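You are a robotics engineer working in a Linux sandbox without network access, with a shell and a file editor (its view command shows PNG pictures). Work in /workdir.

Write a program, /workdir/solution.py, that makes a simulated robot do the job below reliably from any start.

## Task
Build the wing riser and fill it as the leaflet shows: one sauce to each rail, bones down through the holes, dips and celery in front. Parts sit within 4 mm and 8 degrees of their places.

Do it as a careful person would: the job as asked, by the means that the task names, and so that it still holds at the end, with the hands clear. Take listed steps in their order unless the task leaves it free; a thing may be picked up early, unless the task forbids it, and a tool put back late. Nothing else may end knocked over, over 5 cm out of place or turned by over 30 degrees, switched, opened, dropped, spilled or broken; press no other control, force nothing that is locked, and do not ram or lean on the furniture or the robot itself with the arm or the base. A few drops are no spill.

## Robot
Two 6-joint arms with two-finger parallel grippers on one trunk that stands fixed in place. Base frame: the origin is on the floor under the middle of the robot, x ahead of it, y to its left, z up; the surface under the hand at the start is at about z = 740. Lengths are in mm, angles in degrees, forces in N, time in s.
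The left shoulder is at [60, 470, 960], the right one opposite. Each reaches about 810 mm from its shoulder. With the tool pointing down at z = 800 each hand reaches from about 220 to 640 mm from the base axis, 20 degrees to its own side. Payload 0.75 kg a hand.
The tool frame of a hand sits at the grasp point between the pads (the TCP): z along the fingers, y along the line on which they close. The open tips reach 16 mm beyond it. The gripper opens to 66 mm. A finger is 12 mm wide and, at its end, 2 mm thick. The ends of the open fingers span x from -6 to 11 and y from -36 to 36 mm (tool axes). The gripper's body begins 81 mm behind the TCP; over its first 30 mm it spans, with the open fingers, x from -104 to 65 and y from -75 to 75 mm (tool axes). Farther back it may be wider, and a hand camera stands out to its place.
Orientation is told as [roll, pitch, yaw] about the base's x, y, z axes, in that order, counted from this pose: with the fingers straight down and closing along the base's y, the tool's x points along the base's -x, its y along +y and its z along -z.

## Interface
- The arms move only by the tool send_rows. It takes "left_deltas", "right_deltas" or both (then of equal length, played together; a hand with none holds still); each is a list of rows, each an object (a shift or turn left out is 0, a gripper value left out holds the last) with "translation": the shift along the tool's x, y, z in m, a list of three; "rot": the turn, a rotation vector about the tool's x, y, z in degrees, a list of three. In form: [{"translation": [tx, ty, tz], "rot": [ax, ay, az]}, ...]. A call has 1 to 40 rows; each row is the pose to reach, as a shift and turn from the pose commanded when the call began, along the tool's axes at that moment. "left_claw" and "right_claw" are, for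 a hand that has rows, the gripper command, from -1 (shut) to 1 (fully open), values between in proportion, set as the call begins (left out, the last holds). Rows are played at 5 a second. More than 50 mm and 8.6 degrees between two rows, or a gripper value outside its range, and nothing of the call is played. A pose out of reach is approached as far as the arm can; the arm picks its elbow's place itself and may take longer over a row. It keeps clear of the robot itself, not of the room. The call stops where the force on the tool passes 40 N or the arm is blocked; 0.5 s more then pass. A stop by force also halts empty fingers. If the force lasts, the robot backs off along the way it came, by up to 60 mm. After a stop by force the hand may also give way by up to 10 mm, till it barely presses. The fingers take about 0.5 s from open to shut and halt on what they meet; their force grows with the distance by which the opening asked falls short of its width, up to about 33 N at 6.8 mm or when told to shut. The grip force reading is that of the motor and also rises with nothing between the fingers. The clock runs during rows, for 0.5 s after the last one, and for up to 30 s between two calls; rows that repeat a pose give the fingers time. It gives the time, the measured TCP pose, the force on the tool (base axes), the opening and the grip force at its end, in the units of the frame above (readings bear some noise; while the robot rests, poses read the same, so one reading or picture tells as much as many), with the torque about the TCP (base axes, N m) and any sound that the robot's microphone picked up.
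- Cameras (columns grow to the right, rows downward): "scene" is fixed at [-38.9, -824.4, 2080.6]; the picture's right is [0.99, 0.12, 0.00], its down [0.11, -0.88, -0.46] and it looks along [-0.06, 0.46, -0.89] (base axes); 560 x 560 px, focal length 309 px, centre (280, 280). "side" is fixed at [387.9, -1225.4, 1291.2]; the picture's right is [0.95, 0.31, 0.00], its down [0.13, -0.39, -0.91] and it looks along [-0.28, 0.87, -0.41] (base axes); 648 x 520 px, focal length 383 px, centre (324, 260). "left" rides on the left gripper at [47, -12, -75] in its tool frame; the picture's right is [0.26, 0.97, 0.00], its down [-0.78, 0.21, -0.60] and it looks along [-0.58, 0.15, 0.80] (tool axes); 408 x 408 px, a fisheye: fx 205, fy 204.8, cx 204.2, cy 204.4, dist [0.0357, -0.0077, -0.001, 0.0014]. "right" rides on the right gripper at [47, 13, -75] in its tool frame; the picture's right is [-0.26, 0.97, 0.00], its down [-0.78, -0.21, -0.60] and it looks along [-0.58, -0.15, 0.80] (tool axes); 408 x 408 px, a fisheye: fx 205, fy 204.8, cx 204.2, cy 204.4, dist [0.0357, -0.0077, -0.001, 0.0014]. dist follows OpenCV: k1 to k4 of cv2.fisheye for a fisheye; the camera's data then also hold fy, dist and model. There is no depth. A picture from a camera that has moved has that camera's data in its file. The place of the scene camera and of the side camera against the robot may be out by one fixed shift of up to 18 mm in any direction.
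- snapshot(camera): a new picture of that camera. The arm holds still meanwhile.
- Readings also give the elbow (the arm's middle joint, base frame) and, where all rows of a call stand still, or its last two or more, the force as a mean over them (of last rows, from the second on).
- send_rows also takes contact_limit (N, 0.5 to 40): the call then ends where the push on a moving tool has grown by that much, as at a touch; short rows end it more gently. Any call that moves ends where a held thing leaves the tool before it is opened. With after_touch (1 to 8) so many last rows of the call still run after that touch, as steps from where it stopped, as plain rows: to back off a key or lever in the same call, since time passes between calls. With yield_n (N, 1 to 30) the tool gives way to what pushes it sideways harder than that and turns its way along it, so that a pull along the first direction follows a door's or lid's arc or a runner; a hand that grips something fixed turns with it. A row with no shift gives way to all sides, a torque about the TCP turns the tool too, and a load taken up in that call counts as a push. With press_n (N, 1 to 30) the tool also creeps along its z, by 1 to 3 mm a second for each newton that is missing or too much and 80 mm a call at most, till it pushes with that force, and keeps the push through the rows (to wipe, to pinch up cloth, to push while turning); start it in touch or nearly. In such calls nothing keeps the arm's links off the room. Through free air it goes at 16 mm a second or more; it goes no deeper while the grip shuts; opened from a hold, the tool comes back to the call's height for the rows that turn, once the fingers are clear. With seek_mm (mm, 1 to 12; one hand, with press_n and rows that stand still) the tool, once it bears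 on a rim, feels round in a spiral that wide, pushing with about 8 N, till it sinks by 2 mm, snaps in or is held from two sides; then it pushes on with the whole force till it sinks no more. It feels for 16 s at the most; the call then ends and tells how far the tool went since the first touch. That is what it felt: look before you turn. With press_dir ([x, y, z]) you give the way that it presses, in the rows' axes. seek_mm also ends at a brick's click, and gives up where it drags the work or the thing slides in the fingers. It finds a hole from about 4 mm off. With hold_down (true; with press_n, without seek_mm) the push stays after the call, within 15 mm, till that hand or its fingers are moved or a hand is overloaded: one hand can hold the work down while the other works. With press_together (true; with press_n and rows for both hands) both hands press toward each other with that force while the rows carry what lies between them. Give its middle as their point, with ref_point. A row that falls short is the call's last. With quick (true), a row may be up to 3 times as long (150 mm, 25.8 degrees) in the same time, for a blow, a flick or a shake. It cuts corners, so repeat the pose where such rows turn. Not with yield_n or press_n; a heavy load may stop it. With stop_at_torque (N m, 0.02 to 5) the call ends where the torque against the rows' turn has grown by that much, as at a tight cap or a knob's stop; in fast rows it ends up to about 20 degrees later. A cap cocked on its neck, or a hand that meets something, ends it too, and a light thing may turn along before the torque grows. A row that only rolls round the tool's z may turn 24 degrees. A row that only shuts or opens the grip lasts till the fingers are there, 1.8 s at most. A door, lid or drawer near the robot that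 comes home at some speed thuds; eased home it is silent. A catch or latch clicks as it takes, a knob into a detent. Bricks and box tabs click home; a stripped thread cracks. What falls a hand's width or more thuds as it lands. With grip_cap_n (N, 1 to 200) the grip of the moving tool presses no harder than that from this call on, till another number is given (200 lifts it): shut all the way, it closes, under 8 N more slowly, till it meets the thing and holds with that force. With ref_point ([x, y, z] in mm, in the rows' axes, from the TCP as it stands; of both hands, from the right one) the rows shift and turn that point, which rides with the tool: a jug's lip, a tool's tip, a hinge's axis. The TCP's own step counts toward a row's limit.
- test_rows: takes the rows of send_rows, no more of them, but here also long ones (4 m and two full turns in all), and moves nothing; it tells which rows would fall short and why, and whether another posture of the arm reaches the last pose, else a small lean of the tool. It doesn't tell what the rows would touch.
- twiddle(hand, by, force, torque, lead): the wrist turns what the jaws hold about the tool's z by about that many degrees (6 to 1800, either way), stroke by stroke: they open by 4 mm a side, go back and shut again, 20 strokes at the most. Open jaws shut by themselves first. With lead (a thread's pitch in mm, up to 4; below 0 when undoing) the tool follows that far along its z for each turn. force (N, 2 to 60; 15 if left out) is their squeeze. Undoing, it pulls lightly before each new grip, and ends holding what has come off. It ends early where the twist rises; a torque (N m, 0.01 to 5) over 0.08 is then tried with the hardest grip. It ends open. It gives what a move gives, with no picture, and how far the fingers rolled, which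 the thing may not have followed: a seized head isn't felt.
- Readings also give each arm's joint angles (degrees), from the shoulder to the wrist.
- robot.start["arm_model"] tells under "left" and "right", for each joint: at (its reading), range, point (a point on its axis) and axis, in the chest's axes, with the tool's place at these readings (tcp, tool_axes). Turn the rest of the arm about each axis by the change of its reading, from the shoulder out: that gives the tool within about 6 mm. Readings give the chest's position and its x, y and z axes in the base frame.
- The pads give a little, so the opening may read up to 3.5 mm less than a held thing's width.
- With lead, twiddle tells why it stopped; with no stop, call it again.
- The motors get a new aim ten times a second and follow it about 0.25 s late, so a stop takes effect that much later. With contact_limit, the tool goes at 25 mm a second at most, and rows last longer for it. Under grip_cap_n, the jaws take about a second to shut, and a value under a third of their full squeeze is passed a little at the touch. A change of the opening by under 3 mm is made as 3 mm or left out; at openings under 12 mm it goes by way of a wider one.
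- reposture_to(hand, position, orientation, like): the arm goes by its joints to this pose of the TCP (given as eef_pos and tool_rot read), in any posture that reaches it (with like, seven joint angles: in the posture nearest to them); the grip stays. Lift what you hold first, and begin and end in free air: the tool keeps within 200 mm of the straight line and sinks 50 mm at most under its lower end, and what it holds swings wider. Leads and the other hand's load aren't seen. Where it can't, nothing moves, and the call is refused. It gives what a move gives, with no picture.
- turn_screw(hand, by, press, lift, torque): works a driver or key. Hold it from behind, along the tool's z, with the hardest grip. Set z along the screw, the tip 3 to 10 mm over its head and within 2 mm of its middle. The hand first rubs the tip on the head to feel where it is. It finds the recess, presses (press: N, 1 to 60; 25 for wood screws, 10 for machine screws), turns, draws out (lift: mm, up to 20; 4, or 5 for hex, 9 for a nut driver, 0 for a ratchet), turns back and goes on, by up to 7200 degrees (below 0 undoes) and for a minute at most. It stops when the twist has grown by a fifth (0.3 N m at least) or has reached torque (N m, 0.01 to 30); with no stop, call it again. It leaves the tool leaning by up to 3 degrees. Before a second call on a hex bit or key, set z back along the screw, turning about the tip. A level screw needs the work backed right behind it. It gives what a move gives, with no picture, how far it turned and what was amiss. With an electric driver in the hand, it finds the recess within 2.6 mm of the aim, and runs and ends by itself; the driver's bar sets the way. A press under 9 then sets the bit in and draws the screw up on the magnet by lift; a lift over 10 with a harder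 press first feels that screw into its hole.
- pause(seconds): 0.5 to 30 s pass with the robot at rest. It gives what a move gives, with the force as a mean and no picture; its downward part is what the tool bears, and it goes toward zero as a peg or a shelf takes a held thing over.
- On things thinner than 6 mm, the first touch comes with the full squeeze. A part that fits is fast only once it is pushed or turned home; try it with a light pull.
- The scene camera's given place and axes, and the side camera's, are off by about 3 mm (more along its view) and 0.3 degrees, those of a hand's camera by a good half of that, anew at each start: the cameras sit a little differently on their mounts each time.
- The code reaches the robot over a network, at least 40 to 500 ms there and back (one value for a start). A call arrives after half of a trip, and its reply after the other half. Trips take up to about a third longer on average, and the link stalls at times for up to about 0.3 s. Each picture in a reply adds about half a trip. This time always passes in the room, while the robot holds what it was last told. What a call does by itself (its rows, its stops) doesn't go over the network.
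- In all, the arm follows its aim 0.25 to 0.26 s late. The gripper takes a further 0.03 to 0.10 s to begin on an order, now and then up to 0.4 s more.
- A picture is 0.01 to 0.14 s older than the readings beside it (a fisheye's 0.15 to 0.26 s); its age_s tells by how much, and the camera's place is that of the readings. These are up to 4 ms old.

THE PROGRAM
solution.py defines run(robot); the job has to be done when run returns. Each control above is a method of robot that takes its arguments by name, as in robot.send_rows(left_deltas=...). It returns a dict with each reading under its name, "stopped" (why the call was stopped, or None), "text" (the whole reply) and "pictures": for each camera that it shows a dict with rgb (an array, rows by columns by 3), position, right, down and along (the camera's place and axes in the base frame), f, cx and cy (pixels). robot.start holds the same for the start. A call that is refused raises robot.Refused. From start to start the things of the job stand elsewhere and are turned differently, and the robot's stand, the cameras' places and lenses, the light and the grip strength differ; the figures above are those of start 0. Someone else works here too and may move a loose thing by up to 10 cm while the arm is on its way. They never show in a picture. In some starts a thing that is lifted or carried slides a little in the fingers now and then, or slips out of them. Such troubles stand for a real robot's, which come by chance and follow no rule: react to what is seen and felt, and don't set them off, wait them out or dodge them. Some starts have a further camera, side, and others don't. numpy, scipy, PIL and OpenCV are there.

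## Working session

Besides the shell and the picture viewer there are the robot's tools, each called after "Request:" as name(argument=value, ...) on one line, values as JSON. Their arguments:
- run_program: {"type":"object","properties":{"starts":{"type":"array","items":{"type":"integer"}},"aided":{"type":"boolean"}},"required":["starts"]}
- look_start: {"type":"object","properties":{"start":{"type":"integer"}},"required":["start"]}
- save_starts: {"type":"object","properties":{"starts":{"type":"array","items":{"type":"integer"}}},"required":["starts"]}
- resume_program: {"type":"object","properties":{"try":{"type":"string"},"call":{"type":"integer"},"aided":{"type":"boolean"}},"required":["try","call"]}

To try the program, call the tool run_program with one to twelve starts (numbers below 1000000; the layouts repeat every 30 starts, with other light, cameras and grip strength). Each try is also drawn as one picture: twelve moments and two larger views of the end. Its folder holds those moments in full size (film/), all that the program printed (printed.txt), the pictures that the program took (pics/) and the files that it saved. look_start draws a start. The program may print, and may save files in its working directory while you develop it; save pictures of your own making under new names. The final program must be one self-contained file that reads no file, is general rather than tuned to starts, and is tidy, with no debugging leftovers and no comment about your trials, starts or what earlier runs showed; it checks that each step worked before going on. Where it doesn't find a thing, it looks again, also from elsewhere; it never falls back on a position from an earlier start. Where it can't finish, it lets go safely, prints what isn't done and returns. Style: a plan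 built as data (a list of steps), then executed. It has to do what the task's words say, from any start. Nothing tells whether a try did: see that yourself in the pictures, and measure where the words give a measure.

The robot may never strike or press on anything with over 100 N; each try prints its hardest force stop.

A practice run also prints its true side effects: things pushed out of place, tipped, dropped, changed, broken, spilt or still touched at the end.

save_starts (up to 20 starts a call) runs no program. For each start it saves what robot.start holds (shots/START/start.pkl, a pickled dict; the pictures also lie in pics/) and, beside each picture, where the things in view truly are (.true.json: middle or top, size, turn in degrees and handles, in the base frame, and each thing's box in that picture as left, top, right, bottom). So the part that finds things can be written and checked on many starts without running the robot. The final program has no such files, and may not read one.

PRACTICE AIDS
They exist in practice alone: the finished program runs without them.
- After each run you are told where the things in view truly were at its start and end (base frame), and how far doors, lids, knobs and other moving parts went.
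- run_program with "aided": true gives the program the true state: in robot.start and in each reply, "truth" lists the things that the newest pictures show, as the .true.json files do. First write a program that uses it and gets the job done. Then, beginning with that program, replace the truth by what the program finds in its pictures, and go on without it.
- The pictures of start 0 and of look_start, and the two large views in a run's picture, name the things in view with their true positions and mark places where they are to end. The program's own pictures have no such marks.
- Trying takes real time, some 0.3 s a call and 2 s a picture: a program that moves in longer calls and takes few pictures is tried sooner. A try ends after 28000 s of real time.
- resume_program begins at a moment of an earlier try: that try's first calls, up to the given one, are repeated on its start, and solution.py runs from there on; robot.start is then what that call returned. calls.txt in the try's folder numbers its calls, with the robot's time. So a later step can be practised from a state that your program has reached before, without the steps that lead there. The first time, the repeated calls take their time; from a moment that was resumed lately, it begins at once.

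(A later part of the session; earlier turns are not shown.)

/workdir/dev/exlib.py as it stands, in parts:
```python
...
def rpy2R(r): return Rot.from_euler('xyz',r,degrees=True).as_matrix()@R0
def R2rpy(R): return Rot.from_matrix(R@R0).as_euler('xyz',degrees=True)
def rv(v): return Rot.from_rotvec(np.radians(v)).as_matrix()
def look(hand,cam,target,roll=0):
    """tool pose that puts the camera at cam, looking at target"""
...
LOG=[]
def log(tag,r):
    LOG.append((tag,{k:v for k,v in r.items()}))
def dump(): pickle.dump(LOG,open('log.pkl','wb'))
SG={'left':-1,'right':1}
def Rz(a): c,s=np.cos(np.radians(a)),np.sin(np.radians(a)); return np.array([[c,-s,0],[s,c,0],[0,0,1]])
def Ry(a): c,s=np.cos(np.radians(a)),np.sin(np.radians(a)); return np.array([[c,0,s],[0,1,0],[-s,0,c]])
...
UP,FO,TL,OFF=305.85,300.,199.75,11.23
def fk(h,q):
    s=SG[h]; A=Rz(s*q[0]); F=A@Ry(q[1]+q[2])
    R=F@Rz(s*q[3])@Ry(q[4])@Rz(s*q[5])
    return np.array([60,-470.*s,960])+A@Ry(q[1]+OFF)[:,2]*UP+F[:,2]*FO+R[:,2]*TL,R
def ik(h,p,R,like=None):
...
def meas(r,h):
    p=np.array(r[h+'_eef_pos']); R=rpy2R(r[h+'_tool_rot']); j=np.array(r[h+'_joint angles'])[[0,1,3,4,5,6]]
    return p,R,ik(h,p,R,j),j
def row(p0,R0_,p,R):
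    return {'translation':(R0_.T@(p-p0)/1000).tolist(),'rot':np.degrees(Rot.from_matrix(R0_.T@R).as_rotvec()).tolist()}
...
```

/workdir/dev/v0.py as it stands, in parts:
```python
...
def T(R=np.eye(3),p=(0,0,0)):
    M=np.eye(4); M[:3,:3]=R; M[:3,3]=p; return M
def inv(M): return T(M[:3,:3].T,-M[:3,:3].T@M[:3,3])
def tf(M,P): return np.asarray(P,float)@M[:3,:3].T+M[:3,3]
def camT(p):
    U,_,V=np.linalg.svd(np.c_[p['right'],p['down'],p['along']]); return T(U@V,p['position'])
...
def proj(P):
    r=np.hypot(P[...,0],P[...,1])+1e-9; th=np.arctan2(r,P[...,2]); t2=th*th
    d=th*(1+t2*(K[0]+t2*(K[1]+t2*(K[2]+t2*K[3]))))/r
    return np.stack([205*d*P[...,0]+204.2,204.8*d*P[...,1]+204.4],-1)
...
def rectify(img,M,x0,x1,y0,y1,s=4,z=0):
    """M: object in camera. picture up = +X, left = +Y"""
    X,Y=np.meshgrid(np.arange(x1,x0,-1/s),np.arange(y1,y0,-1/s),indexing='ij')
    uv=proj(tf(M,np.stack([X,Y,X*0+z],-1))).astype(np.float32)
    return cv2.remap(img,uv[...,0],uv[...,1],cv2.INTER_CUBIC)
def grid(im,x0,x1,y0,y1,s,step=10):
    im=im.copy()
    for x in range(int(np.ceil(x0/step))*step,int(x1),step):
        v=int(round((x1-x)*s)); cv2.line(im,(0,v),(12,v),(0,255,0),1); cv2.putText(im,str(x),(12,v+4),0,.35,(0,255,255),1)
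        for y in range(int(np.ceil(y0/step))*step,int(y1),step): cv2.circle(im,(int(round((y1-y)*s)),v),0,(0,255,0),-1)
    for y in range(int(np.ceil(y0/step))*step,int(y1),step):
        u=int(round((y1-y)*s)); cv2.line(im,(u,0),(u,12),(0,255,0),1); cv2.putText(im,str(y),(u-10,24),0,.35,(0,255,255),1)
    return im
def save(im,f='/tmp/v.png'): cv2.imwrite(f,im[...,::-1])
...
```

```bash
cd /workdir/dev; cat > fitb.py <<'EOF'
from v0 import *
import sys
def things(r):
    t=r['truth']; return t['things'] if isinstance(t,dict) else t
def box_edges(sx,sy,z0,z1,step=5):
    P=[];D=[];A=[];B=[]
    c=np.array([0,0,(z0+z1)/2]); h=np.array([sx/2,sy/2,(z1-z0)/2]); I=np.eye(3)
    for k in range(3):
        i,j=[(1,2),(0,2),(0,1)][k]
        for a in(-1,1):
            for b in(-1,1):
                for t in np.arange(-h[k]+3,h[k]-2.9,step):
                    P.append(c+I[k]*t+a*h[i]*I[i]+b*h[j]*I[j]);D.append(I[k]);A.append(a*I[i]);B.append(b*I[j])
    return map(np.array,(P,D,A,B))
def fit(img,mask,M,E,score):
    P,D,A,B=E
    for rng,sig in [(34,10),(24,6),(14,3),(8,2),(4,1),(3,.6),(2,.5)]:
        c=inv(M)[:3,3]; fa=((c-P)*A).sum(1)>0; fb=((c-P)*B).sum(1)>0
        s=(fa!=fb)
        p=P[s]; uv=proj(tf(M,p)); t=proj(tf(M,p+D[s]*.1))-uv; t/=np.linalg.norm(t,axis=1,keepdims=True); n=np.c_[-t[:,1],t[:,0]]
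        o=proj(tf(M,p+(A[s]+B[s])*.1))-uv; n*=np.sign((o*n).sum(1))[:,None]
        k=np.arange(-rng-3,rng+3.01,.5); g=uv[:,None]+n[:,None]*k[:,None]
        smp=lambda im:map_coordinates(im,[g[...,1],g[...,0]],order=1,cval=0)
        ok=smp(mask.astype(float))>.99
        gray=img.astype(float).sum(2)/3
        pr=smp(gray); sc=smp(score)
        gr=(pr[:,7:-5]-pr[:,5:-7]); ins=sc[:,1:-11]-sc[:,11:-1]; valid=ok[:,:-12]&ok[:,12:]
        val=np.where(valid&(ins>.4),np.abs(gr),0); j=val.argmax(1); ar=np.arange(len(j)); good=(val[ar,j]>10)&(j>1)&(j<val.shape[1]-2)
        jj=np.clip(j,2,val.shape[1]-3); a,b,c_=[np.abs(gr)[ar,jj+d] for d in(-2,0,2)]
        off=k[6:-6][jj]+np.clip((a-c_)/(2*(a-2*b+c_)-1e-9),-1,1)
        tg=uv+n*off[:,None]
        f=lambda x:((proj(tf(M@T(rv(x[:3]),x[3:]),p[good]))-tg[good])*n[good]).sum(1)
        if good.sum()<20: return M,99,0,tg[good]
        r=least_squares(lambda x:np.r_[f(x),x[:3]*sig/20,x[3:]*sig/100],np.zeros(6),loss='cauchy',f_scale=sig); M=M@T(rv(r.x[:3]),r.x[3:])
    return M,np.median(np.abs(r.fun[:-6])),good.sum(),tg[good]
def brown(img):
    f=cv2.GaussianBlur(img,(0,0),.7).astype(float)+4; 
    return np.clip((np.log(f[...,0]/f[...,2])-.05)/.1,0,1)*(np.log(f[...,0]/f[...,2])<.8)*(f[...,0]<200)
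if __name__=='__main__':
  OUT={}
  for s in [0,3,10,27]:
    L=pickle.load(open(f'../runs/006_start{s}/log.pkl','rb'))
    b=[t for t in things(L[0][1]) if 'board' in t['name']][0]
    W=T(Rz(b['yaw']+90),np.array(b['centre'])+[0,0,12])
    E=list(box_edges(240,270,-24,0))
    ims=[]
    for h in ['right','left']:
        recs=[r for t,r in L[1:] if t==h]
        st=np.array([r['pictures'][h]['rgb'].mean(2) for r in recs])
        mask=cv2.erode((np.percentile(st,90,axis=0)>105).astype(np.uint8),np.ones((5,5)))>0
        for r in recs:
            p=r['pictures'][h]; C=camT(p)
            M,res,n,pts=fit(p['rgb'],mask,inv(C)@W,E,brown(p['rgb']))
            Ct=W@inv(M)
            OUT.setdefault((s,h),[]).append((r,M,res,n,W))
            if s==0: print(s,h,np.round(res,2),n,Ct[:3,3]-C[:3,3],np.degrees(Rot.from_matrix(Ct[:3,:3]@C[:3,:3].T).as_rotvec()),meas(r,h)[2])
            im=p['rgb'].copy()
            for u in proj(tf(M,E[0])): cv2.circle(im,tuple(np.round(u).astype(int)),0,(0,255,0),-1)
            ims.append(im[::-1,::-1])
    if s==0: save(np.vstack([np.hstack(ims[i*4:i*4+4]) for i in range(3)]))
  pickle.dump(OUT,open('/tmp/fits.pkl','wb'))
EOF
python3 fitb.py
```

```text
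0 right 0.06 132 [-1.34  1.28  5.27] [-0.18 -0.5   0.76] [45.34 27.17 84.99 38.62 41.3  67.65]
0 right 0.06 76 [ 87.76 -79.83 -30.78] [18.85 14.18  8.8 ] [ 47.68  61.96  18.41  11.5   78.03 124.01]
0 right 0.12 141 [-8.08 -0.13 -5.48] [ 0.1  -2.49  0.9 ] [46.47 26.73 92.86 33.62 39.52 31.55]
0 right 0.06 66 [-41.19 -16.8  -64.17] [ -0.86 -16.32   0.61] [46.36 52.85 47.6   6.13 81.69 11.12]
0 right 0.21 62 [-18.29 -15.39 -65.25] [ -0.78 -14.2    0.89] [46.34 42.   72.9  23.42 58.45 -3.63]
0 right 0.04 130 [ 0.04 -0.24  4.75] [ 0.07 -0.29  0.91] [ 38.48  44.56  58.48  36.34  55.3  106.61]
0 right 0.08 131 [0.28 0.66 5.59] [-0.02 -0.14  0.68] [ 43.44  40.42  58.84  26.23  54.86 109.11]
0 right 0.06 145 [0.1  0.29 5.12] [-0.18 -0.27  0.68] [41.07 43.51 55.27 31.23 58.34 87.28]
0 right 0.09 66 [116.61  -5.54 -29.43] [ 1.38 23.63  0.6 ] [30.76 32.16 91.58 81.47 40.48 50.81]
0 right 0.04 123 [-0.89  0.84  5.45] [-0.02 -0.27  0.74] [45.41 42.7  53.72 26.26 64.84 79.66]
0 right 0.07 119 [-2.92  1.31  4.52] [ 0.3  -1.17  0.54] [33.49 46.91 81.32 81.97 50.15 -6.04]
0 right 0.05 72 [-51.95 -11.71 -94.42] [ -1.   -21.75   0.75] [41.08 32.78 89.21 54.56 37.37 38.05]
0 right 0.06 59 [ 49.83 163.66 -48.49] [-36.65  10.51  -6.15] [ 49.1   22.41 102.68  54.34  21.85  30.41]
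0 right 0.06 136 [-0.03  0.43  5.04] [ 0.23 -0.27  0.77] [ 35.97  58.53  42.32  43.1   71.57 100.06]
0 right 0.05 97 [130.03 -18.02 -33.92] [ 1.72 24.85  0.55] [32.37 46.15 52.34 45.3  74.15 57.  ]
0 right 0.08 79 [-0.55  0.36  5.25] [ 0.5  -0.63  0.73] [37.8  37.94 92.12 92.34 35.04 41.34]
0 right 0.05 80 [-24.17  17.3  -31.23] [-0.61 -8.97  0.68] [51.1  47.02 60.14  7.72 53.04 86.84]
0 right 0.07 115 [-0.87  0.78  5.41] [-0.01 -0.86  0.85] [34.01 38.06 76.86 61.8  54.03 59.66]
0 right 0.07 82 [-23.44 -13.49 -10.83] [ 6.23 -4.65 -2.4 ] [ 47.14  59.66  36.35   9.39  70.19 122.3 ]
0 right 0.04 115 [-0.28  0.51  5.3 ] [-0.12 -0.14  0.68] [47.08 56.6  34.71 19.31 73.01 91.49]
0 right 0.07 106 [-4.15  0.94  0.63] [-0.42 -1.18  0.88] [46.99 39.37 82.9  24.46 27.51 46.4 ]
0 right 0.07 123 [-1.36  0.52  5.13] [-0.19 -0.04  0.65] [51.67 51.08 45.65  4.25 74.44 41.24]
0 right 0.08 122 [-2.32 -0.19  4.26] [-0.26 -0.06  0.62] [ 48.66  45.29  58.45  -8.22  73.68 -35.79]
0 right 0.07 97 [  8.71 -72.32 -71.01] [21.59 -0.12  4.11] [48.63 36.19 89.65 19.39 22.94 27.14]
0 right 0.08 152 [ 0.22 -2.26  5.86] [0.44 0.03 0.61] [ 26.41  46.61  66.36  43.42  82.02 -11.93]
0 right 0.07 145 [-0.88 -1.01  5.6 ] [-0.23  0.5   0.41] [ 62.11  46.97  49.87 -29.38  89.49 -32.67]
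0 left 0.05 65 [ 50.76  38.42 -24.19] [-7.   16.52  7.05] [34.39 44.1  73.96 58.8  45.21 74.77]
0 left 0.07 85 [-33.45  19.81 -34.56] [-2.37 -8.67 -1.68] [36.07 30.43 98.09 86.74 33.15 27.46]
0 left 0.06 129 [-4.86 -1.46  8.2 ] [-0.53  0.3   1.33] [39.55 40.82 78.42 45.83 34.89 68.65]
0 left 0.05 140 [-4.   -1.85  7.47] [-0.    0.05  1.55] [35.   34.47 73.81 42.68 53.72 71.91]
0 left 0.19 139 [-6.95 -6.57  7.56] [ 0.39 -1.65  1.31] [ 38.63  50.73  51.56   4.57  72.91 -63.91]
0 left 0.05 123 [-5.52 -3.51  9.37] [-1.02 -0.35  1.19] [46.22 46.24 68.18 15.69 44.67 71.37]
0 left 0.07 147 [-5.86 -3.78 10.16] [-1.31 -0.38  1.16] [ 52.22  46.2   49.08   1.31  65.45 119.49]
0 left 0.05 138 [-5.16 -3.14  8.69] [-0.49 -0.34  1.42] [45.16 49.21 57.92 24.41 57.61 64.12]
0 left 0.06 142 [-5.55 -3.14  7.01] [-0.51 -0.97  1.66] [43.76 55.79 32.44 14.8  94.09 39.71]
0 left 0.22 132 [-5.27 -5.57  7.49] [ 0.37 -1.16  1.46] [ 37.38  54.83  46.2    9.88  73.95 -72.58]
0 left 0.07 106 [-28.48   4.19 -23.33] [-0.77 -9.19  1.47] [39.19 48.13 57.77 19.46 75.31  2.47]
0 left 0.08 118 [-10.74  -1.11   0.13] [ 1.35 -0.91  0.43] [29.97 45.28 85.01 79.77 54.37  7.32]
0 left 0.06 123 [-5.38 -2.54  6.66] [0.35 0.21 1.33] [32.15 56.65 37.68 49.21 79.8  71.34]
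0 left 0.14 126 [-13.71  -0.05  -5.92] [-1.4  -3.52  1.39] [49.59 42.65 65.54  4.73 68.45 15.19]
0 left 0.09 88 [-42.65  34.98 -52.09] [ -4.36 -11.23  -2.38] [41.16 22.93 94.52 50.83 36.4  62.16]
0 left 0.1 67 [ 26.45  42.54 -26.68] [-7.73 12.25  5.61] [36.45 40.29 79.01 56.74 41.28 71.12]
0 left 0.19 118 [ -5.96 -13.37   8.03] [ 3.98 -0.79  1.2 ] [ 26.09  45.05  60.87  44.53  89.53 -11.64]
0 left 0.09 71 [-48.96  30.07 -40.64] [ -4.46 -11.93  -2.21] [35.69 30.67 86.69 56.56 42.78 71.59]
0 left 0.05 147 [-5.29 -2.43 10.26] [-0.97  0.01  1.46] [45.1  40.66 55.77 20.66 61.89 96.03]
0 left 0.05 86 [-22.78 -17.38  -8.78] [ 6.86 -4.77 -0.78] [34.6  56.03 50.77 39.2  75.4  37.68]
0 left 0.05 148 [-5.81 -3.35  8.38] [-0.67 -0.28  1.47] [44.66 57.08 37.01 16.19 74.42 91.83]
0 left 0.14 130 [-14.69  -2.39  -1.03] [ 1.51 -2.53  1.17] [27.77 49.43 68.06 52.41 70.38 16.43]
0 left 0.17 124 [-11.27  -3.11   1.59] [ 1.24 -2.28  1.94] [ 26.02  44.93  65.47  35.45  85.38 -27.27]
0 left 0.05 146 [-5.48 -3.32  9.58] [-1.11 -0.14  1.08] [46.35 37.23 79.74 16.26 35.94 78.34]
0 left 0.04 111 [-5.27 -2.04  7.85] [-0.1   0.04  1.63] [40.14 54.07 36.78 36.01 74.75 88.43]
0 left 0.06 149 [-3.84 -2.03  8.43] [-0.15  0.09  1.38] [35.69 41.88 60.9  38.7  57.73 84.9 ]
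```

View /tmp/v.png

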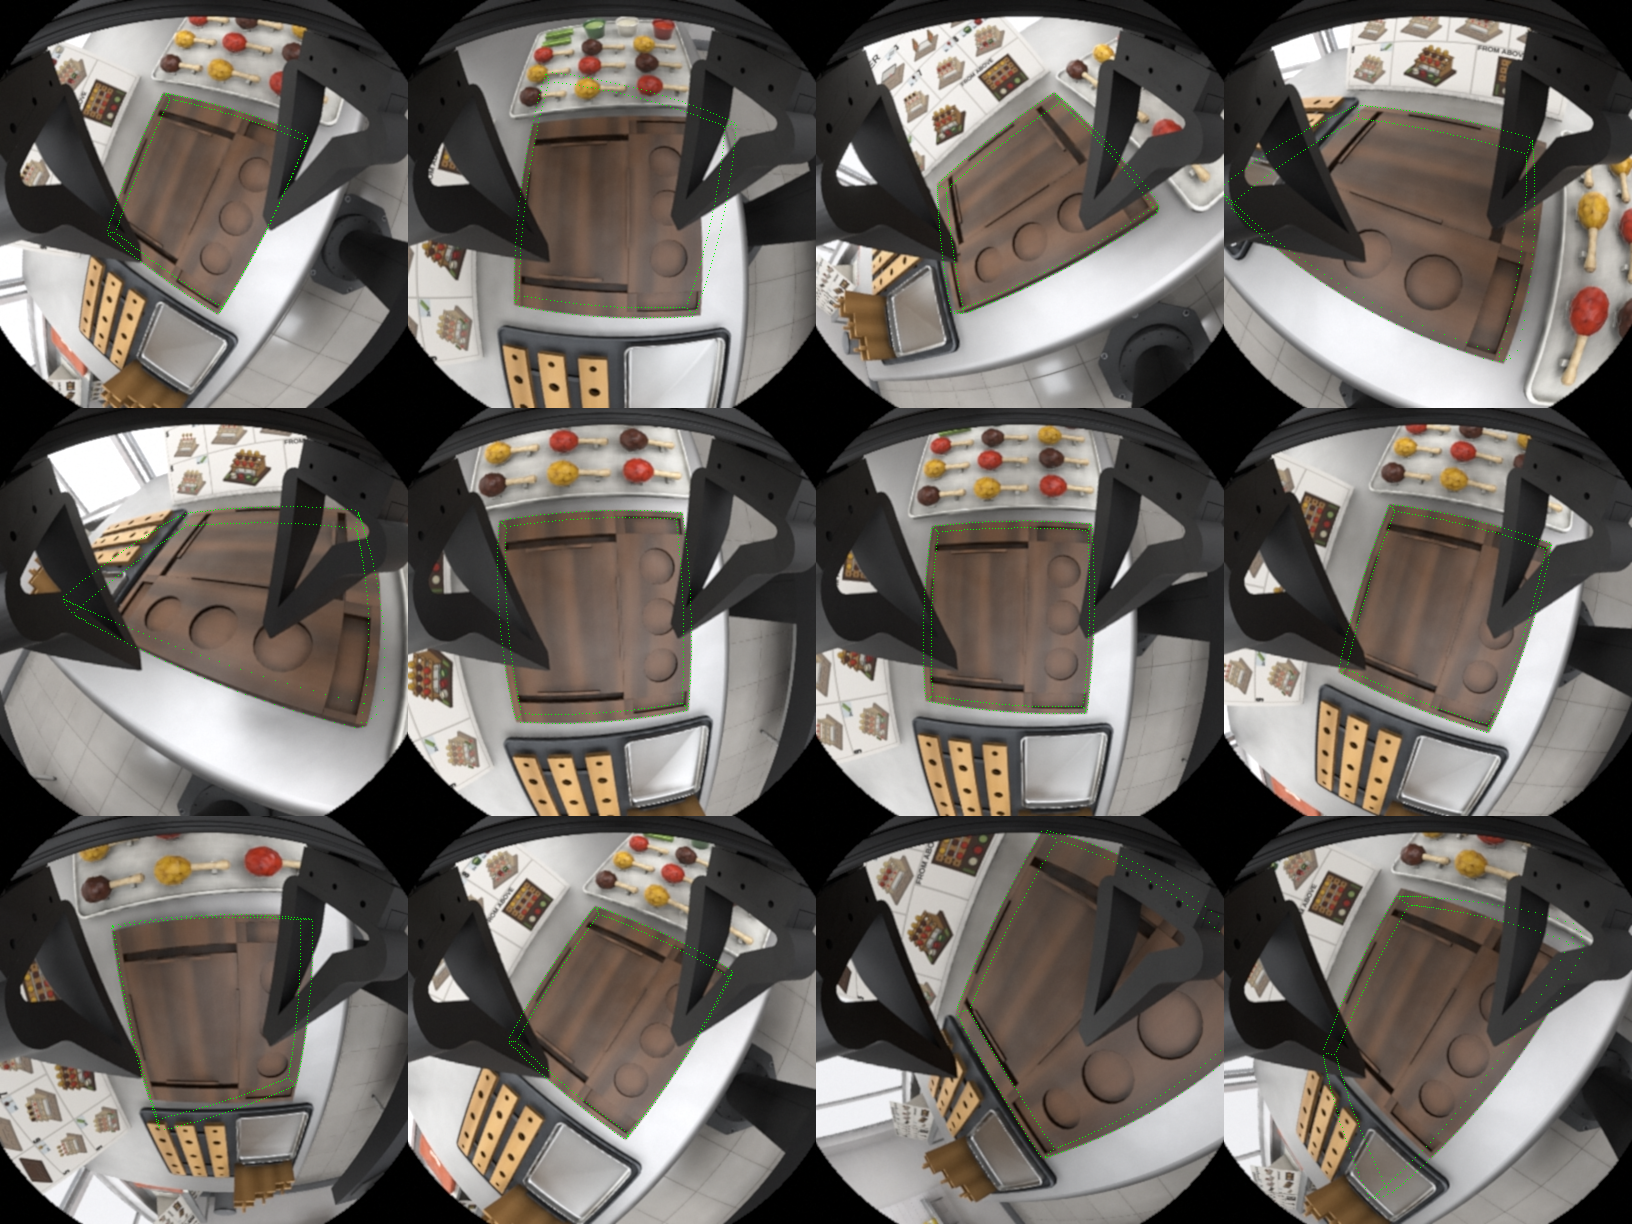

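```bash
cd /workdir/dev; cat > fitc.py <<'EOF'
from fitb import *
def corr(img,mask,M,E,score,rng):
    P,D,A,B=E
    c=inv(M)[:3,3]; fa=((c-P)*A).sum(1)>0; fb=((c-P)*B).sum(1)>0
    s=(fa!=fb)
    p=P[s]; uv=proj(tf(M,p)); t=proj(tf(M,p+D[s]*.1))-uv; t/=np.linalg.norm(t,axis=1,keepdims=True); n=np.c_[-t[:,1],t[:,0]]
    o=proj(tf(M,p+(A[s]+B[s])*.1))-uv; n*=np.sign((o*n).sum(1))[:,None]
    k=np.arange(-rng-3,rng+3.01,.5); g=uv[:,None]+n[:,None]*k[:,None]
    smp=lambda im:map_coordinates(im,[g[...,1],g[...,0]],order=1,cval=0)
    ok=smp(mask.astype(float))>.99
    gray=img.astype(float).sum(2)/3
    pr=smp(gray); sc=smp(score)
    gr=(pr[:,7:-5]-pr[:,5:-7]); ins=sc[:,1:-11]-sc[:,11:-1]; valid=ok[:,:-12]&ok[:,12:]&ok[:,[len(k)//2]]
    val=np.where(valid&(ins>.4),gr,0); j=val.argmax(1); ar=np.arange(len(j)); good=(val[ar,j]>12)&(j>1)&(j<val.shape[1]-2)
    jj=np.clip(j,2,val.shape[1]-3); a,b,c_=[np.abs(gr)[ar,jj+d] for d in(-2,0,2)]
    off=k[6:-6][jj]+np.clip((a-c_)/(2*(a-2*b+c_)-1e-9),-1,1)
    return p[good],(uv+n*off[:,None])[good],n[good]
def model(h,q,x):
    """x: 6 offsets, 3 sags, 6 mount, base tilt 2 + shift 3"""
    s=SG[h]; p,R=fk(h,q); A=Rz(s*q[0]); S=np.array([60,-470.*s,960]); El=S+A@Ry(q[1]+OFF)[:,2]*UP; Wr=p-R[:,2]*TL
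    a=A[:,1]; g=np.array([0,0,-1.]); com=p-R[:,2]*110
    F=A@Ry(q[1]+q[2]); a4=(F@Rz(s*q[3]))[:,1]
    t1=(np.cross(com-S,g)@a+np.cross(El-S,g)@a+.5*np.cross(Wr-S,g)@a)/1000
    t2=(np.cross(com-El,g)@a+.5*np.cross(Wr-El,g)@a)/400
    t3=s*np.cross(com-Wr,g)@F[:,2]/90; t4=np.cross(com-Wr,g)@a4/90
    dq=x[:6]+np.array([0,x[6]*t1,x[7]*t2,x[8]*t3,x[9]*t4,0])
    p,R=fk(h,q+dq)
    return T(rv([x[16],x[17],0]),S+x[18:21])@T(np.eye(3),-S)@T(R,p),T(rv(x[10:13]),x[13:16])
SIG=np.r_[[3]*6,[2]*4,[.3]*3,[1.5]*3,[.3]*2,[2]*3]
if __name__=='__main__':
  O=pickle.load(open('/tmp/fits.pkl','rb')); E=list(box_edges(240,270,-24,0)); OUT={}
  for (s,h),recs in O.items():
    st=np.array([r[0]['pictures'][h]['rgb'].mean(2) for r in recs])
    mask=cv2.erode((np.percentile(st,90,axis=0)>105).astype(np.uint8),np.ones((5,5)))>0
    W=recs[0][4]; qs=[meas(r[0],h)[2] for r in recs]; imgs=[r[0]['pictures'][h]['rgb'] for r in recs]; sc=[brown(i) for i in imgs]
    mount=inv(T(*fk(h,qs[0])[::-1]))@camT(recs[0][0]['pictures'][h])
    def Ms(x):
        out=[]
        for q in qs:
            H,m=model(h,q,x); out.append(inv(H@mount@m)@W)
        return out
    x=np.zeros(21)
    for rng,sg in [(30,8),(15,4),(8,2),(5,1),(4,1)]:
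        cs=[corr(i,mask,M,E,c,rng) for i,M,c in zip(imgs,Ms(x),sc)]
        f=lambda x:np.concatenate([((proj(tf(M,p))-tg)*n).sum(1) for M,(p,tg,n) in zip(Ms(x),cs)]+[x/SIG*sg*.5])
        r=least_squares(f,x,loss='cauchy',f_scale=sg,max_nfev=12); x=r.x
    print(s,h,'res',np.percentile(np.abs(r.fun),[50,90]),'off',x[:6],'sag',x[6:10],'mount',x[10:16],'base',x[16:])
    D=[];fin=[];raw=[]
    for q,i,M,c,rec in zip(qs,imgs,Ms(x),sc,recs):
        M2=M
        for rng,sg in [(5,1),(3,.3)]:
            p,tg,n=corr(i,mask,M2,E,c,rng)
            r=least_squares(lambda d:np.r_[((proj(tf(T(rv(d[:3]),d[3:])@M,p))-tg)*n).sum(1),d[:3]*.3,d[3:]*.1],np.zeros(6),loss='cauchy',f_scale=sg); M2=T(rv(r.x[:3]),r.x[3:])@M
        Ct=W@inv(M2); Cm=W@inv(M); D.append(np.r_[Ct[:3,3]-Cm[:3,3],np.degrees(Rot.from_matrix(Ct[:3,:3]@Cm[:3,:3].T).as_rotvec())]); fin.append((rec[0],M2,mask))
        C=camT(rec[0]['pictures'][h]); raw.append(np.r_[Ct[:3,3]-C[:3,3],np.degrees(Rot.from_matrix(Ct[:3,:3]@C[:3,:3].T).as_rotvec())])
    print('     leftover sd',np.std(D,0),'raw mean',np.mean(raw,0),'sd',np.std(raw,0)); OUT[s,h]=fin
  pickle.dump(OUT,open('/tmp/fits2.pkl','wb'))
EOF
time python3 fitc.py
```

```text
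0 right res [0.14 0.42] off [-0.36 -1.3   0.63 -0.21  0.55 -1.  ] sag [ 0.13 -0.66 -0.24 -0.07] mount [-0.13 -0.12 -0.15  1.15 -0.29 -0.71] base [-0.51  0.73 -3.4   2.93  1.03]
     leftover sd [2.9  0.6  2.18 0.13 0.76 0.07] raw mean [-1.89  0.66  4.61 -0.04 -0.52  0.72] sd [3.07 0.84 2.3  0.22 0.85 0.11]
0 left res [0.19 0.57] off [ 0.72 -1.38 -0.02 -0.72 -1.24  1.98] sag [ 0.08 -0.35 -0.17 -0.01] mount [-0.38  0.28  0.16 -0.08  0.11 -1.82] base [ 0.67  1.08 -4.11  3.89  2.95]
     leftover sd [3.54 1.09 2.32 0.34 0.85 0.11] raw mean [-6.8  -2.65  6.25 -0.01 -0.61  1.32] sd [3.52 1.52 3.51 0.81 1.05 0.31]
3 right res [0.46 1.4 ] off [ 1.71 -0.82 -0.38 -4.72  0.5  -6.  ] sag [-0.02 -0.13  0.14 -0.27] mount [-0.21  0.25  0.11  0.42  0.71 -6.61] base [-0.62  0.61  0.37  2.58 -2.39]
     leftover sd [1.26 0.85 1.07 0.26 0.29 0.27] raw mean [-12.85   6.17   0.11  -3.47  -5.67   7.97] sd [5.86 4.63 4.44 0.72 1.58 0.97]
3 left res [0.54 2.08] off [-0.96  4.24 -2.59  2.55 -0.57  0.29] sag [-2.33  2.42  0.32 -0.46] mount [-0.12  0.14  0.04  1.62  0.84  0.09] base [-0.38 -1.54 -5.05 -1.49  4.96]
     leftover sd [3.86 5.91 2.49 1.18 0.68 0.39] raw mean [ 2.06  2.6   3.91 -1.14  1.12  2.3 ] sd [3.97 5.76 2.99 1.34 0.69 0.45]
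10 right res [0.16 0.5 ] off [ 0.38 -1.07  1.23 -1.22 -1.29  3.01] sag [ 0.39 -0.75 -0.33 -0.05] mount [-0.17 -0.15 -0.13  1.31  1.33 -6.13] base [-0.55 -0.09 -3.8   1.27  0.2 ]
     leftover sd [1.52 0.62 1.32 0.17 0.42 0.06] raw mean [-4.28  3.06  5.94 -0.73 -0.19 -2.41] sd [2.93 1.98 1.53 0.88 1.21 0.43]
10 left res [0.16 0.48] off [-1.07  0.79  0.46  3.68  1.09  2.47] sag [-0.28 -0.22  0.1   0.06] mount [-0.04  0.16  0.08  0.23  1.88 -0.07] base [-0.19 -0.75  4.8   5.19  4.28]
     leftover sd [1.2  1.61 2.09 0.36 0.28 0.08] raw mean [10.1   9.54 10.26 -1.72  3.94  3.36] sd [3.44 2.71 3.07 0.45 0.58 0.81]
27 right res [0.42 1.15] off [-1.38 -1.23 -0.72  4.59  1.68  2.2 ] sag [ 0.17  0.56  0.29 -0.31] mount [-0.2  -0.28 -0.19  0.55  0.46 -2.37] base [-0.06  0.76  4.39 -3.97  0.49]
     leftover sd [0.72 0.91 0.65 0.25 0.16 0.28] raw mean [11.34 -9.4  13.83  3.03  4.97 -3.74] sd [4.82 2.8  3.68 0.63 0.62 0.84]
27 left res [0.58 1.75] off [-0.94  2.67 -0.43  2.16  1.21  1.39] sag [-0.03  0.03  0.81  0.34] mount [ 0.25  0.5   0.37 -3.16  2.56 -4.26] base [-1.62 -2.13 -0.4  -1.5  -0.95]
     leftover sd [4.09 1.62 1.64 0.41 0.98 0.45] raw mean [ 5.73  3.88  8.73 -1.02  2.52  1.79] sd [4.96 1.74 1.93 0.46 1.04 0.69]
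real	1m4.369s
user	1m29.582s
sys	0m0.495s
```

```bash
cd /workdir/dev; cat > m1.py <<'EOF'
from fitc import *
O=pickle.load(open('/tmp/fits2.pkl','rb')); E=list(box_edges(240,270,-24,0))
acc=0;w=0
for (s,h),recs in O.items():
    rs=[]
    for r,M,mask in recs:
        i=r['pictures'][h]['rgb']; p,tg,n=corr(i,mask,M,E,brown(i),3); e=((proj(tf(M,p))-tg)*n).sum(1); rs.append(np.median(np.abs(e)))
        c=inv(M)[:3,3]
        if len(p)>115 and rs[-1]<.08 and np.percentile(np.abs(e),90)<.25 and s in(0,10):
            m=rectify(mask.astype(np.float32),M,-130,130,-145,145,5)[...,None]>.99
            acc=acc+rectify(i,M,-130,130,-145,145,5)*m*1.; w=w+m*1
    print(s,h,np.round(rs,2))
im=acc/np.maximum(w,1); im=np.clip(im*1.9,0,255).astype(np.uint8); np.save('/tmp/board.npy',acc/np.maximum(w,1))
save(grid(im,-130,130,-145,145,5))
EOF
python3 m1.py
```

```text
0 right [0.06 0.06 0.09 0.06 0.07 0.05 0.07 0.06 0.07 0.04 0.07 0.04 0.06 0.06 0.05 0.07 0.04 0.06 0.05 0.04 0.04 0.07 0.09 0.05 0.06 0.07]
0 left [0.06 0.07 0.05 0.05 0.2  0.05 0.07 0.05 0.05 0.22 0.1  0.08 0.06 0.07 0.05 0.07 0.1  0.07 0.05 0.04 0.04 0.12 0.13 0.05 0.05 0.06]
3 right [0.04 0.08 0.04 0.08 0.06 0.06 0.05 0.09 0.04 0.03 0.05 0.11 0.05 0.04 0.05 0.06 0.04 0.04 0.07 0.03 0.07 0.07 0.07 0.12 0.06 0.07]
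3 left [0.06 0.1  0.11 0.13 0.06 0.04 0.06 0.03 0.05 0.07 0.04 0.11 0.09 0.14 0.06 0.12 0.04 0.06 0.05 0.07 0.12 0.06 0.05 0.03 0.03 0.17]
10 right [0.06 0.06 0.05 0.09 0.05 0.08 0.07 0.11 0.04 0.04 0.05 0.06 0.03 0.04 0.07 0.06 0.04 0.05 0.04 0.05 0.06 0.06 0.05 0.04 0.09 0.03]
10 left [0.1  0.05 0.07 0.04 0.06 0.09 0.06 0.06 0.05 0.07 0.08 0.23 0.21 0.2  0.05 0.05 0.05 0.05 0.06 0.05 0.11 0.04 0.07 0.06 0.05 0.06]
27 right [0.06 0.07 0.07 0.1  0.07 0.09 0.1  0.1  0.06 0.04 0.06 0.11 0.07 0.05 0.07 0.04 0.07 0.06 0.07 0.05 0.05 0.05 0.07 0.08 0.06 0.06]
27 left [0.05 0.05 0.05 0.1  0.04 0.05 0.04 0.06 0.12 0.05 0.06 0.05 0.08 0.05 0.05 0.06 0.08 0.05 0.04 0.04 0.04 0.07 0.05 0.04 0.07 0.06]
```

View /tmp/v.png

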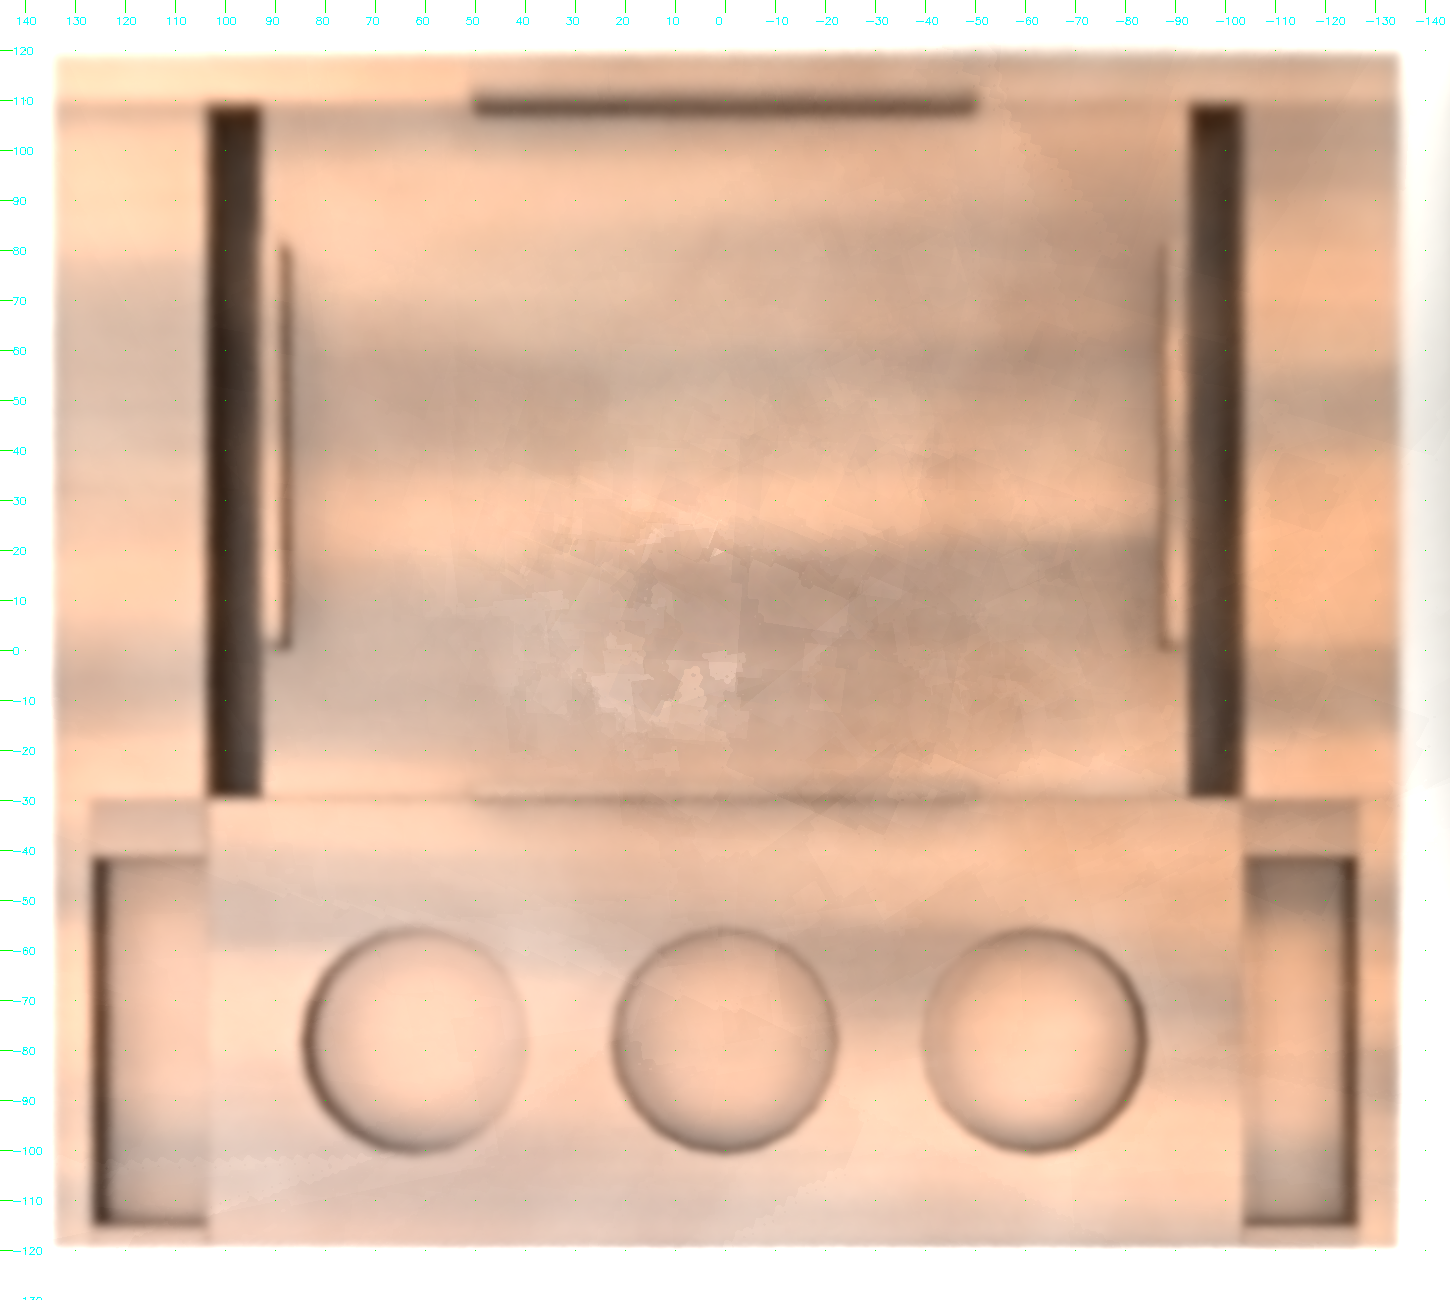

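```bash
cd /workdir/dev
cat > ex4.py <<'EOF'
def run(robot):
    log('start',robot.start)
    def go(h,p,rpy):
        try:
            r=robot.reposture_to(hand=h,position=list(map(float,p)),orientation=list(map(float,rpy)))
        except robot.Refused as e:
            print('refused',h,p,rpy); return
        s=robot.snapshot(camera=h); s.pop('truth'); LOG.append((h,{**r,**s,'cmd':(p,rpy)}))
    rng=np.random.default_rng(1)
    for h,targets,zmin in [('right',[(500,-60,760),(450,-150,760),(420,-280,760),(450,-380,760),(560,-380,760),(600,-380,750),(520,-250,760)],825),('left',[(500,60,760),(450,180,760),(420,280,760),(570,300,760),(420,380,810),(420,420,810),(420,380,810)],835)]:
        o='left' if h=='right' else 'right'
        robot.reposture_to(hand=o,position=[330,-470*SG[o],1000],orientation=[0,0,0])
        for B in targets:
            B=np.array(B,float); n=0
            while n<6:
                d=rng.uniform(120,220); az=rng.uniform(-180,180); el=rng.uniform(0,65)
                cam=B+d*(Rz(az)@Ry(el))[:,2]
                p,R=look(h,cam,B+rng.normal(0,10,3),rng.uniform(-120,120))
                q=ik(h,p,R)
                if q is None or q[1]>62 or abs(q[5])>160 or abs(q[3])>120 or q[4]>115 or q[4]<15 or p[0]>620 or R[2,2]>-.3: continue
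                pts=np.array([p+R@v for v in [[0,36,16],[0,-36,16],[-104,75,-81],[-104,-75,-81],[65,75,-81],[65,-75,-81]]])
                if pts[:,2].min()<zmin-10 or pts[:,0].max()>700: continue
                if h=='left' and ((pts[:,1]>320)&(pts[:,1]<500)&(pts[:,0]<540)&(pts[:,2]<905)).any(): continue
                r=LOG[-1][1]
                if h+'_eef_pos' in r and h=='left' and B[1]>200:
                    robot.reposture_to(hand=h,position=(np.array(r[h+'_eef_pos'])*[.95,1,0]+[0,0,1010]).tolist(),orientation=r[h+'_tool_rot'])
                    robot.reposture_to(hand=h,position=[p[0]*.95,p[1],1010],orientation=R2rpy(R).tolist())
                go(h,p,R2rpy(R)); n+=1
    for h in ['left','right']:
        robot.reposture_to(hand=h,position=[330,-470*SG[h],1000],orientation=[0,0,0])
    for h in ['left','right']:
        robot.reposture_to(hand=h,position=[620,-470*SG[h],1000],orientation=[0,-45,0])
        for c in [1,.5,0,-.5,-1]:
            r=robot.send_rows(**{h+'_deltas':[{}]*3,h+'_claw':c})
            s=robot.snapshot(camera=h); s.pop('truth'); LOG.append(('f'+h,{**r,**s})); print(h,c,r[h+'_gripper_width'],r[h+'_finger_force'])
    robot.send_rows(left_deltas=[{}]*3,left_claw=1,right_deltas=[{}]*3,right_claw=1)
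    robot.reposture_to(hand='right',position=[400,-70,950],orientation=[80,0,0])
    for p,r_ in [([400,80,950],[-80,0,0]),([400,80,950],[-80,90,0]),([420,40,1050],[-20,0,-90]),([300,0,1000],[-30,-30,-20]),([350,60,870],[-110,0,0])]:
        go('left',p,r_); s=robot.snapshot(camera='right'); s.pop('truth'); LOG.append(('x',s))
    dump()
EOF
cat exlib.py ex4.py > ../solution.py
```

```text
(no output)
```

Request:
run_program(starts=[10], aided=true)

```text
start 10: the program crashed; ended at 137 s after 120 calls; force stops 0; side effects: none; picture: runs/007_start10/film.png
truly, at the start (base frame, mm): wing riser board middle [512.0, 10.0, 752.0], turned -90.0 degrees; drip pan middle [415.0, 268.0, 752.0], turned -90.0 degrees; stepped side middle [419.0, 427.0, 802.0], turned -90.0 degrees; stepped side middle [419.0, 383.0, 802.0], turned -90.0 degrees; wing rail middle [520.0, 315.0, 757.0], turned -90.0 degrees; buffalo chicken lollipop middle [492.0, -238.0, 760.0], turned -90.0 degrees; buffalo chicken lollipop middle [592.0, -299.0, 760.0], turned -90.0 degrees; buffalo chicken lollipop middle [393.0, -178.0, 760.0], turned -90.0 degrees; wing rail middle [576.0, 315.0, 757.0], turned -90.0 degrees; barbecue chicken lollipop middle [593.0, -179.0, 760.0], turned -90.0 degrees; barbecue chicken lollipop middle [392.0, -237.0, 760.0], turned -90.0 degrees; barbecue chicken lollipop middle [492.0, -298.0, 760.0], turned -90.0 degrees; wing rail middle [632.0, 315.0, 757.0], turned -90.0 degrees; lemon chicken lollipop middle [392.0, -297.0, 760.0], turned -90.0 degrees; lemon chicken lollipop middle [493.0, -178.0, 760.0], turned -90.0 degrees; lemon chicken lollipop middle [592.0, -239.0, 760.0], turned -90.0 degrees
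truly, at the end (base frame, mm): wing riser board middle [512.0, 10.0, 752.0], turned -90.0 degrees; drip pan middle [415.0, 268.0, 752.0], turned -90.0 degrees; stepped side middle [419.0, 427.0, 802.0], turned -90.0 degrees; stepped side middle [419.0, 383.0, 802.0], turned -90.0 degrees; wing rail middle [520.0, 315.0, 757.0], turned -90.0 degrees; buffalo chicken lollipop middle [492.0, -238.0, 760.0], turned -90.0 degrees; buffalo chicken lollipop middle [592.0, -299.0, 760.0], turned -90.0 degrees; buffalo chicken lollipop middle [393.0, -178.0, 760.0], turned -90.0 degrees; wing rail middle [576.0, 315.0, 757.0], turned -90.0 degrees; barbecue chicken lollipop middle [593.0, -179.0, 760.0], turned -90.0 degrees; barbecue chicken lollipop middle [392.0, -237.0, 760.0], turned -90.0 degrees; barbecue chicken lollipop middle [492.0, -298.0, 760.0], turned -90.0 degrees; wing rail middle [632.0, 315.0, 757.0], turned -90.0 degrees; lemon chicken lollipop middle [392.0, -297.0, 760.0], turned -90.0 degrees; lemon chicken lollipop middle [493.0, -178.0, 760.0], turned -90.0 degrees; lemon chicken lollipop middle [592.0, -239.0, 760.0], turned -90.0 degrees
Traceback (most recent call last):
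  File "solution.py", line 74, in run
    robot.reposture_to(hand=h,position=[p[0]*.95,p[1],1010],orientation=R2rpy(R).tolist())
    ~~~~~~~~~~~~~~~~~~^^^^^^^^^^^^^^^^^^^^^^^^^^^^^^^^^^^^^^^^^^^^^^^^^^^^^^^^^^^^^^^^^^^^
Refused: it found no way there; nothing moved
```

```bash
cd /workdir/dev; cat >> exlib.py <<'EOF'
class XArm:
    def __init__(s,robot,h):
        s.robot,s.h=robot,h
    def jump(s,p,rpy):
        r=s.robot.reposture_to(hand=s.h,position=list(map(float,p)),orientation=list(map(float,rpy)))
        s.q=ik(s.h,p,rpy2R(rpy),meas(r,s.h)[3]); s.r=r; return r
    def path(s,qs,**kw):
        pts=[]; q0=s.q
        for q in qs:
            a,b=fk(s.h,q0),fk(s.h,q)
            n=int(max(np.abs(q-q0)@[1,1,1,1,1,1]/8,np.abs(q-q0)@[12,12,9,4,4,0]/45))+1
            pts+=[q0+(q-q0)*(i+1)/n for i in range(n)]; q0=q
        for i in range(0,len(pts),40):
            c=fk(s.h,s.q); ch=pts[i:i+40]
            s.r=s.robot.send_rows(**{s.h+'_deltas':[row(*c,*fk(s.h,q)) for q in ch]},**kw); s.q=ch[-1]
            if s.r['stopped']: print('stopped',s.r['stopped'])
        return s.r
EOF
python3 - <<'EOF'
s=open('ex4.py').read()
s=s.replace("""    def go(h,p,rpy):
        try:
            r=robot.reposture_to(hand=h,position=list(map(float,p)),orientation=list(map(float,rpy)))
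        except robot.Refused as e:
            print('refused',h,p,rpy); return
""","""    A={h:XArm(robot,h) for h in SG}
    for h in A: A[h].jump([330,-470*SG[h],1000],[0,0,0])
    def go(h,p,rpy,up=14):
        q=ik(h,p,rpy2R(rpy)); u=np.array([0,-up,0,0,0,0])
        r=A[h].path([A[h].q+u,q+u,q])
""")
s=s.replace("        robot.reposture_to(hand=o,position=[330,-470*SG[o],1000],orientation=[0,0,0])","        go(o,[330,-470*SG[o],1000],[0,0,0])")
i=s.index("                r=LOG[-1][1]"); j=s.index("                go(h,p,R2rpy(R))")
s=s[:i]+s[j:]
s=s.replace("        robot.reposture_to(hand=h,position=[330,-470*SG[h],1000],orientation=[0,0,0])","        go(h,[330,-470*SG[h],1000],[0,0,0])")
s=s.replace("        robot.reposture_to(hand=h,position=[620,-470*SG[h],1000],orientation=[0,-45,0])","        go(h,[620,-470*SG[h],1000],[0,-45,0],0)")
s=s.replace("    robot.reposture_to(hand='right',position=[400,-70,950],orientation=[80,0,0])","    dump(); go('right',[400,-70,980],[80,0,0],0)")
s=s.replace("[([400,80,950],[-80,0,0]),([400,80,950],[-80,90,0]),([420,40,1050],[-20,0,-90]),([300,0,1000],[-30,-30,-20]),([350,60,870],[-110,0,0])]","[([400,100,980],[-80,0,0]),([400,100,980],[-80,60,0]),([420,90,1050],[-30,0,-60]),([300,70,1000],[-40,-30,-20])]").replace("go('left',p,r_)","go('left',p,r_,0)")
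open('ex4.py','w').write(s)
EOF
cat exlib.py ex4.py > ../solution.py
```

```text
(no output)
```

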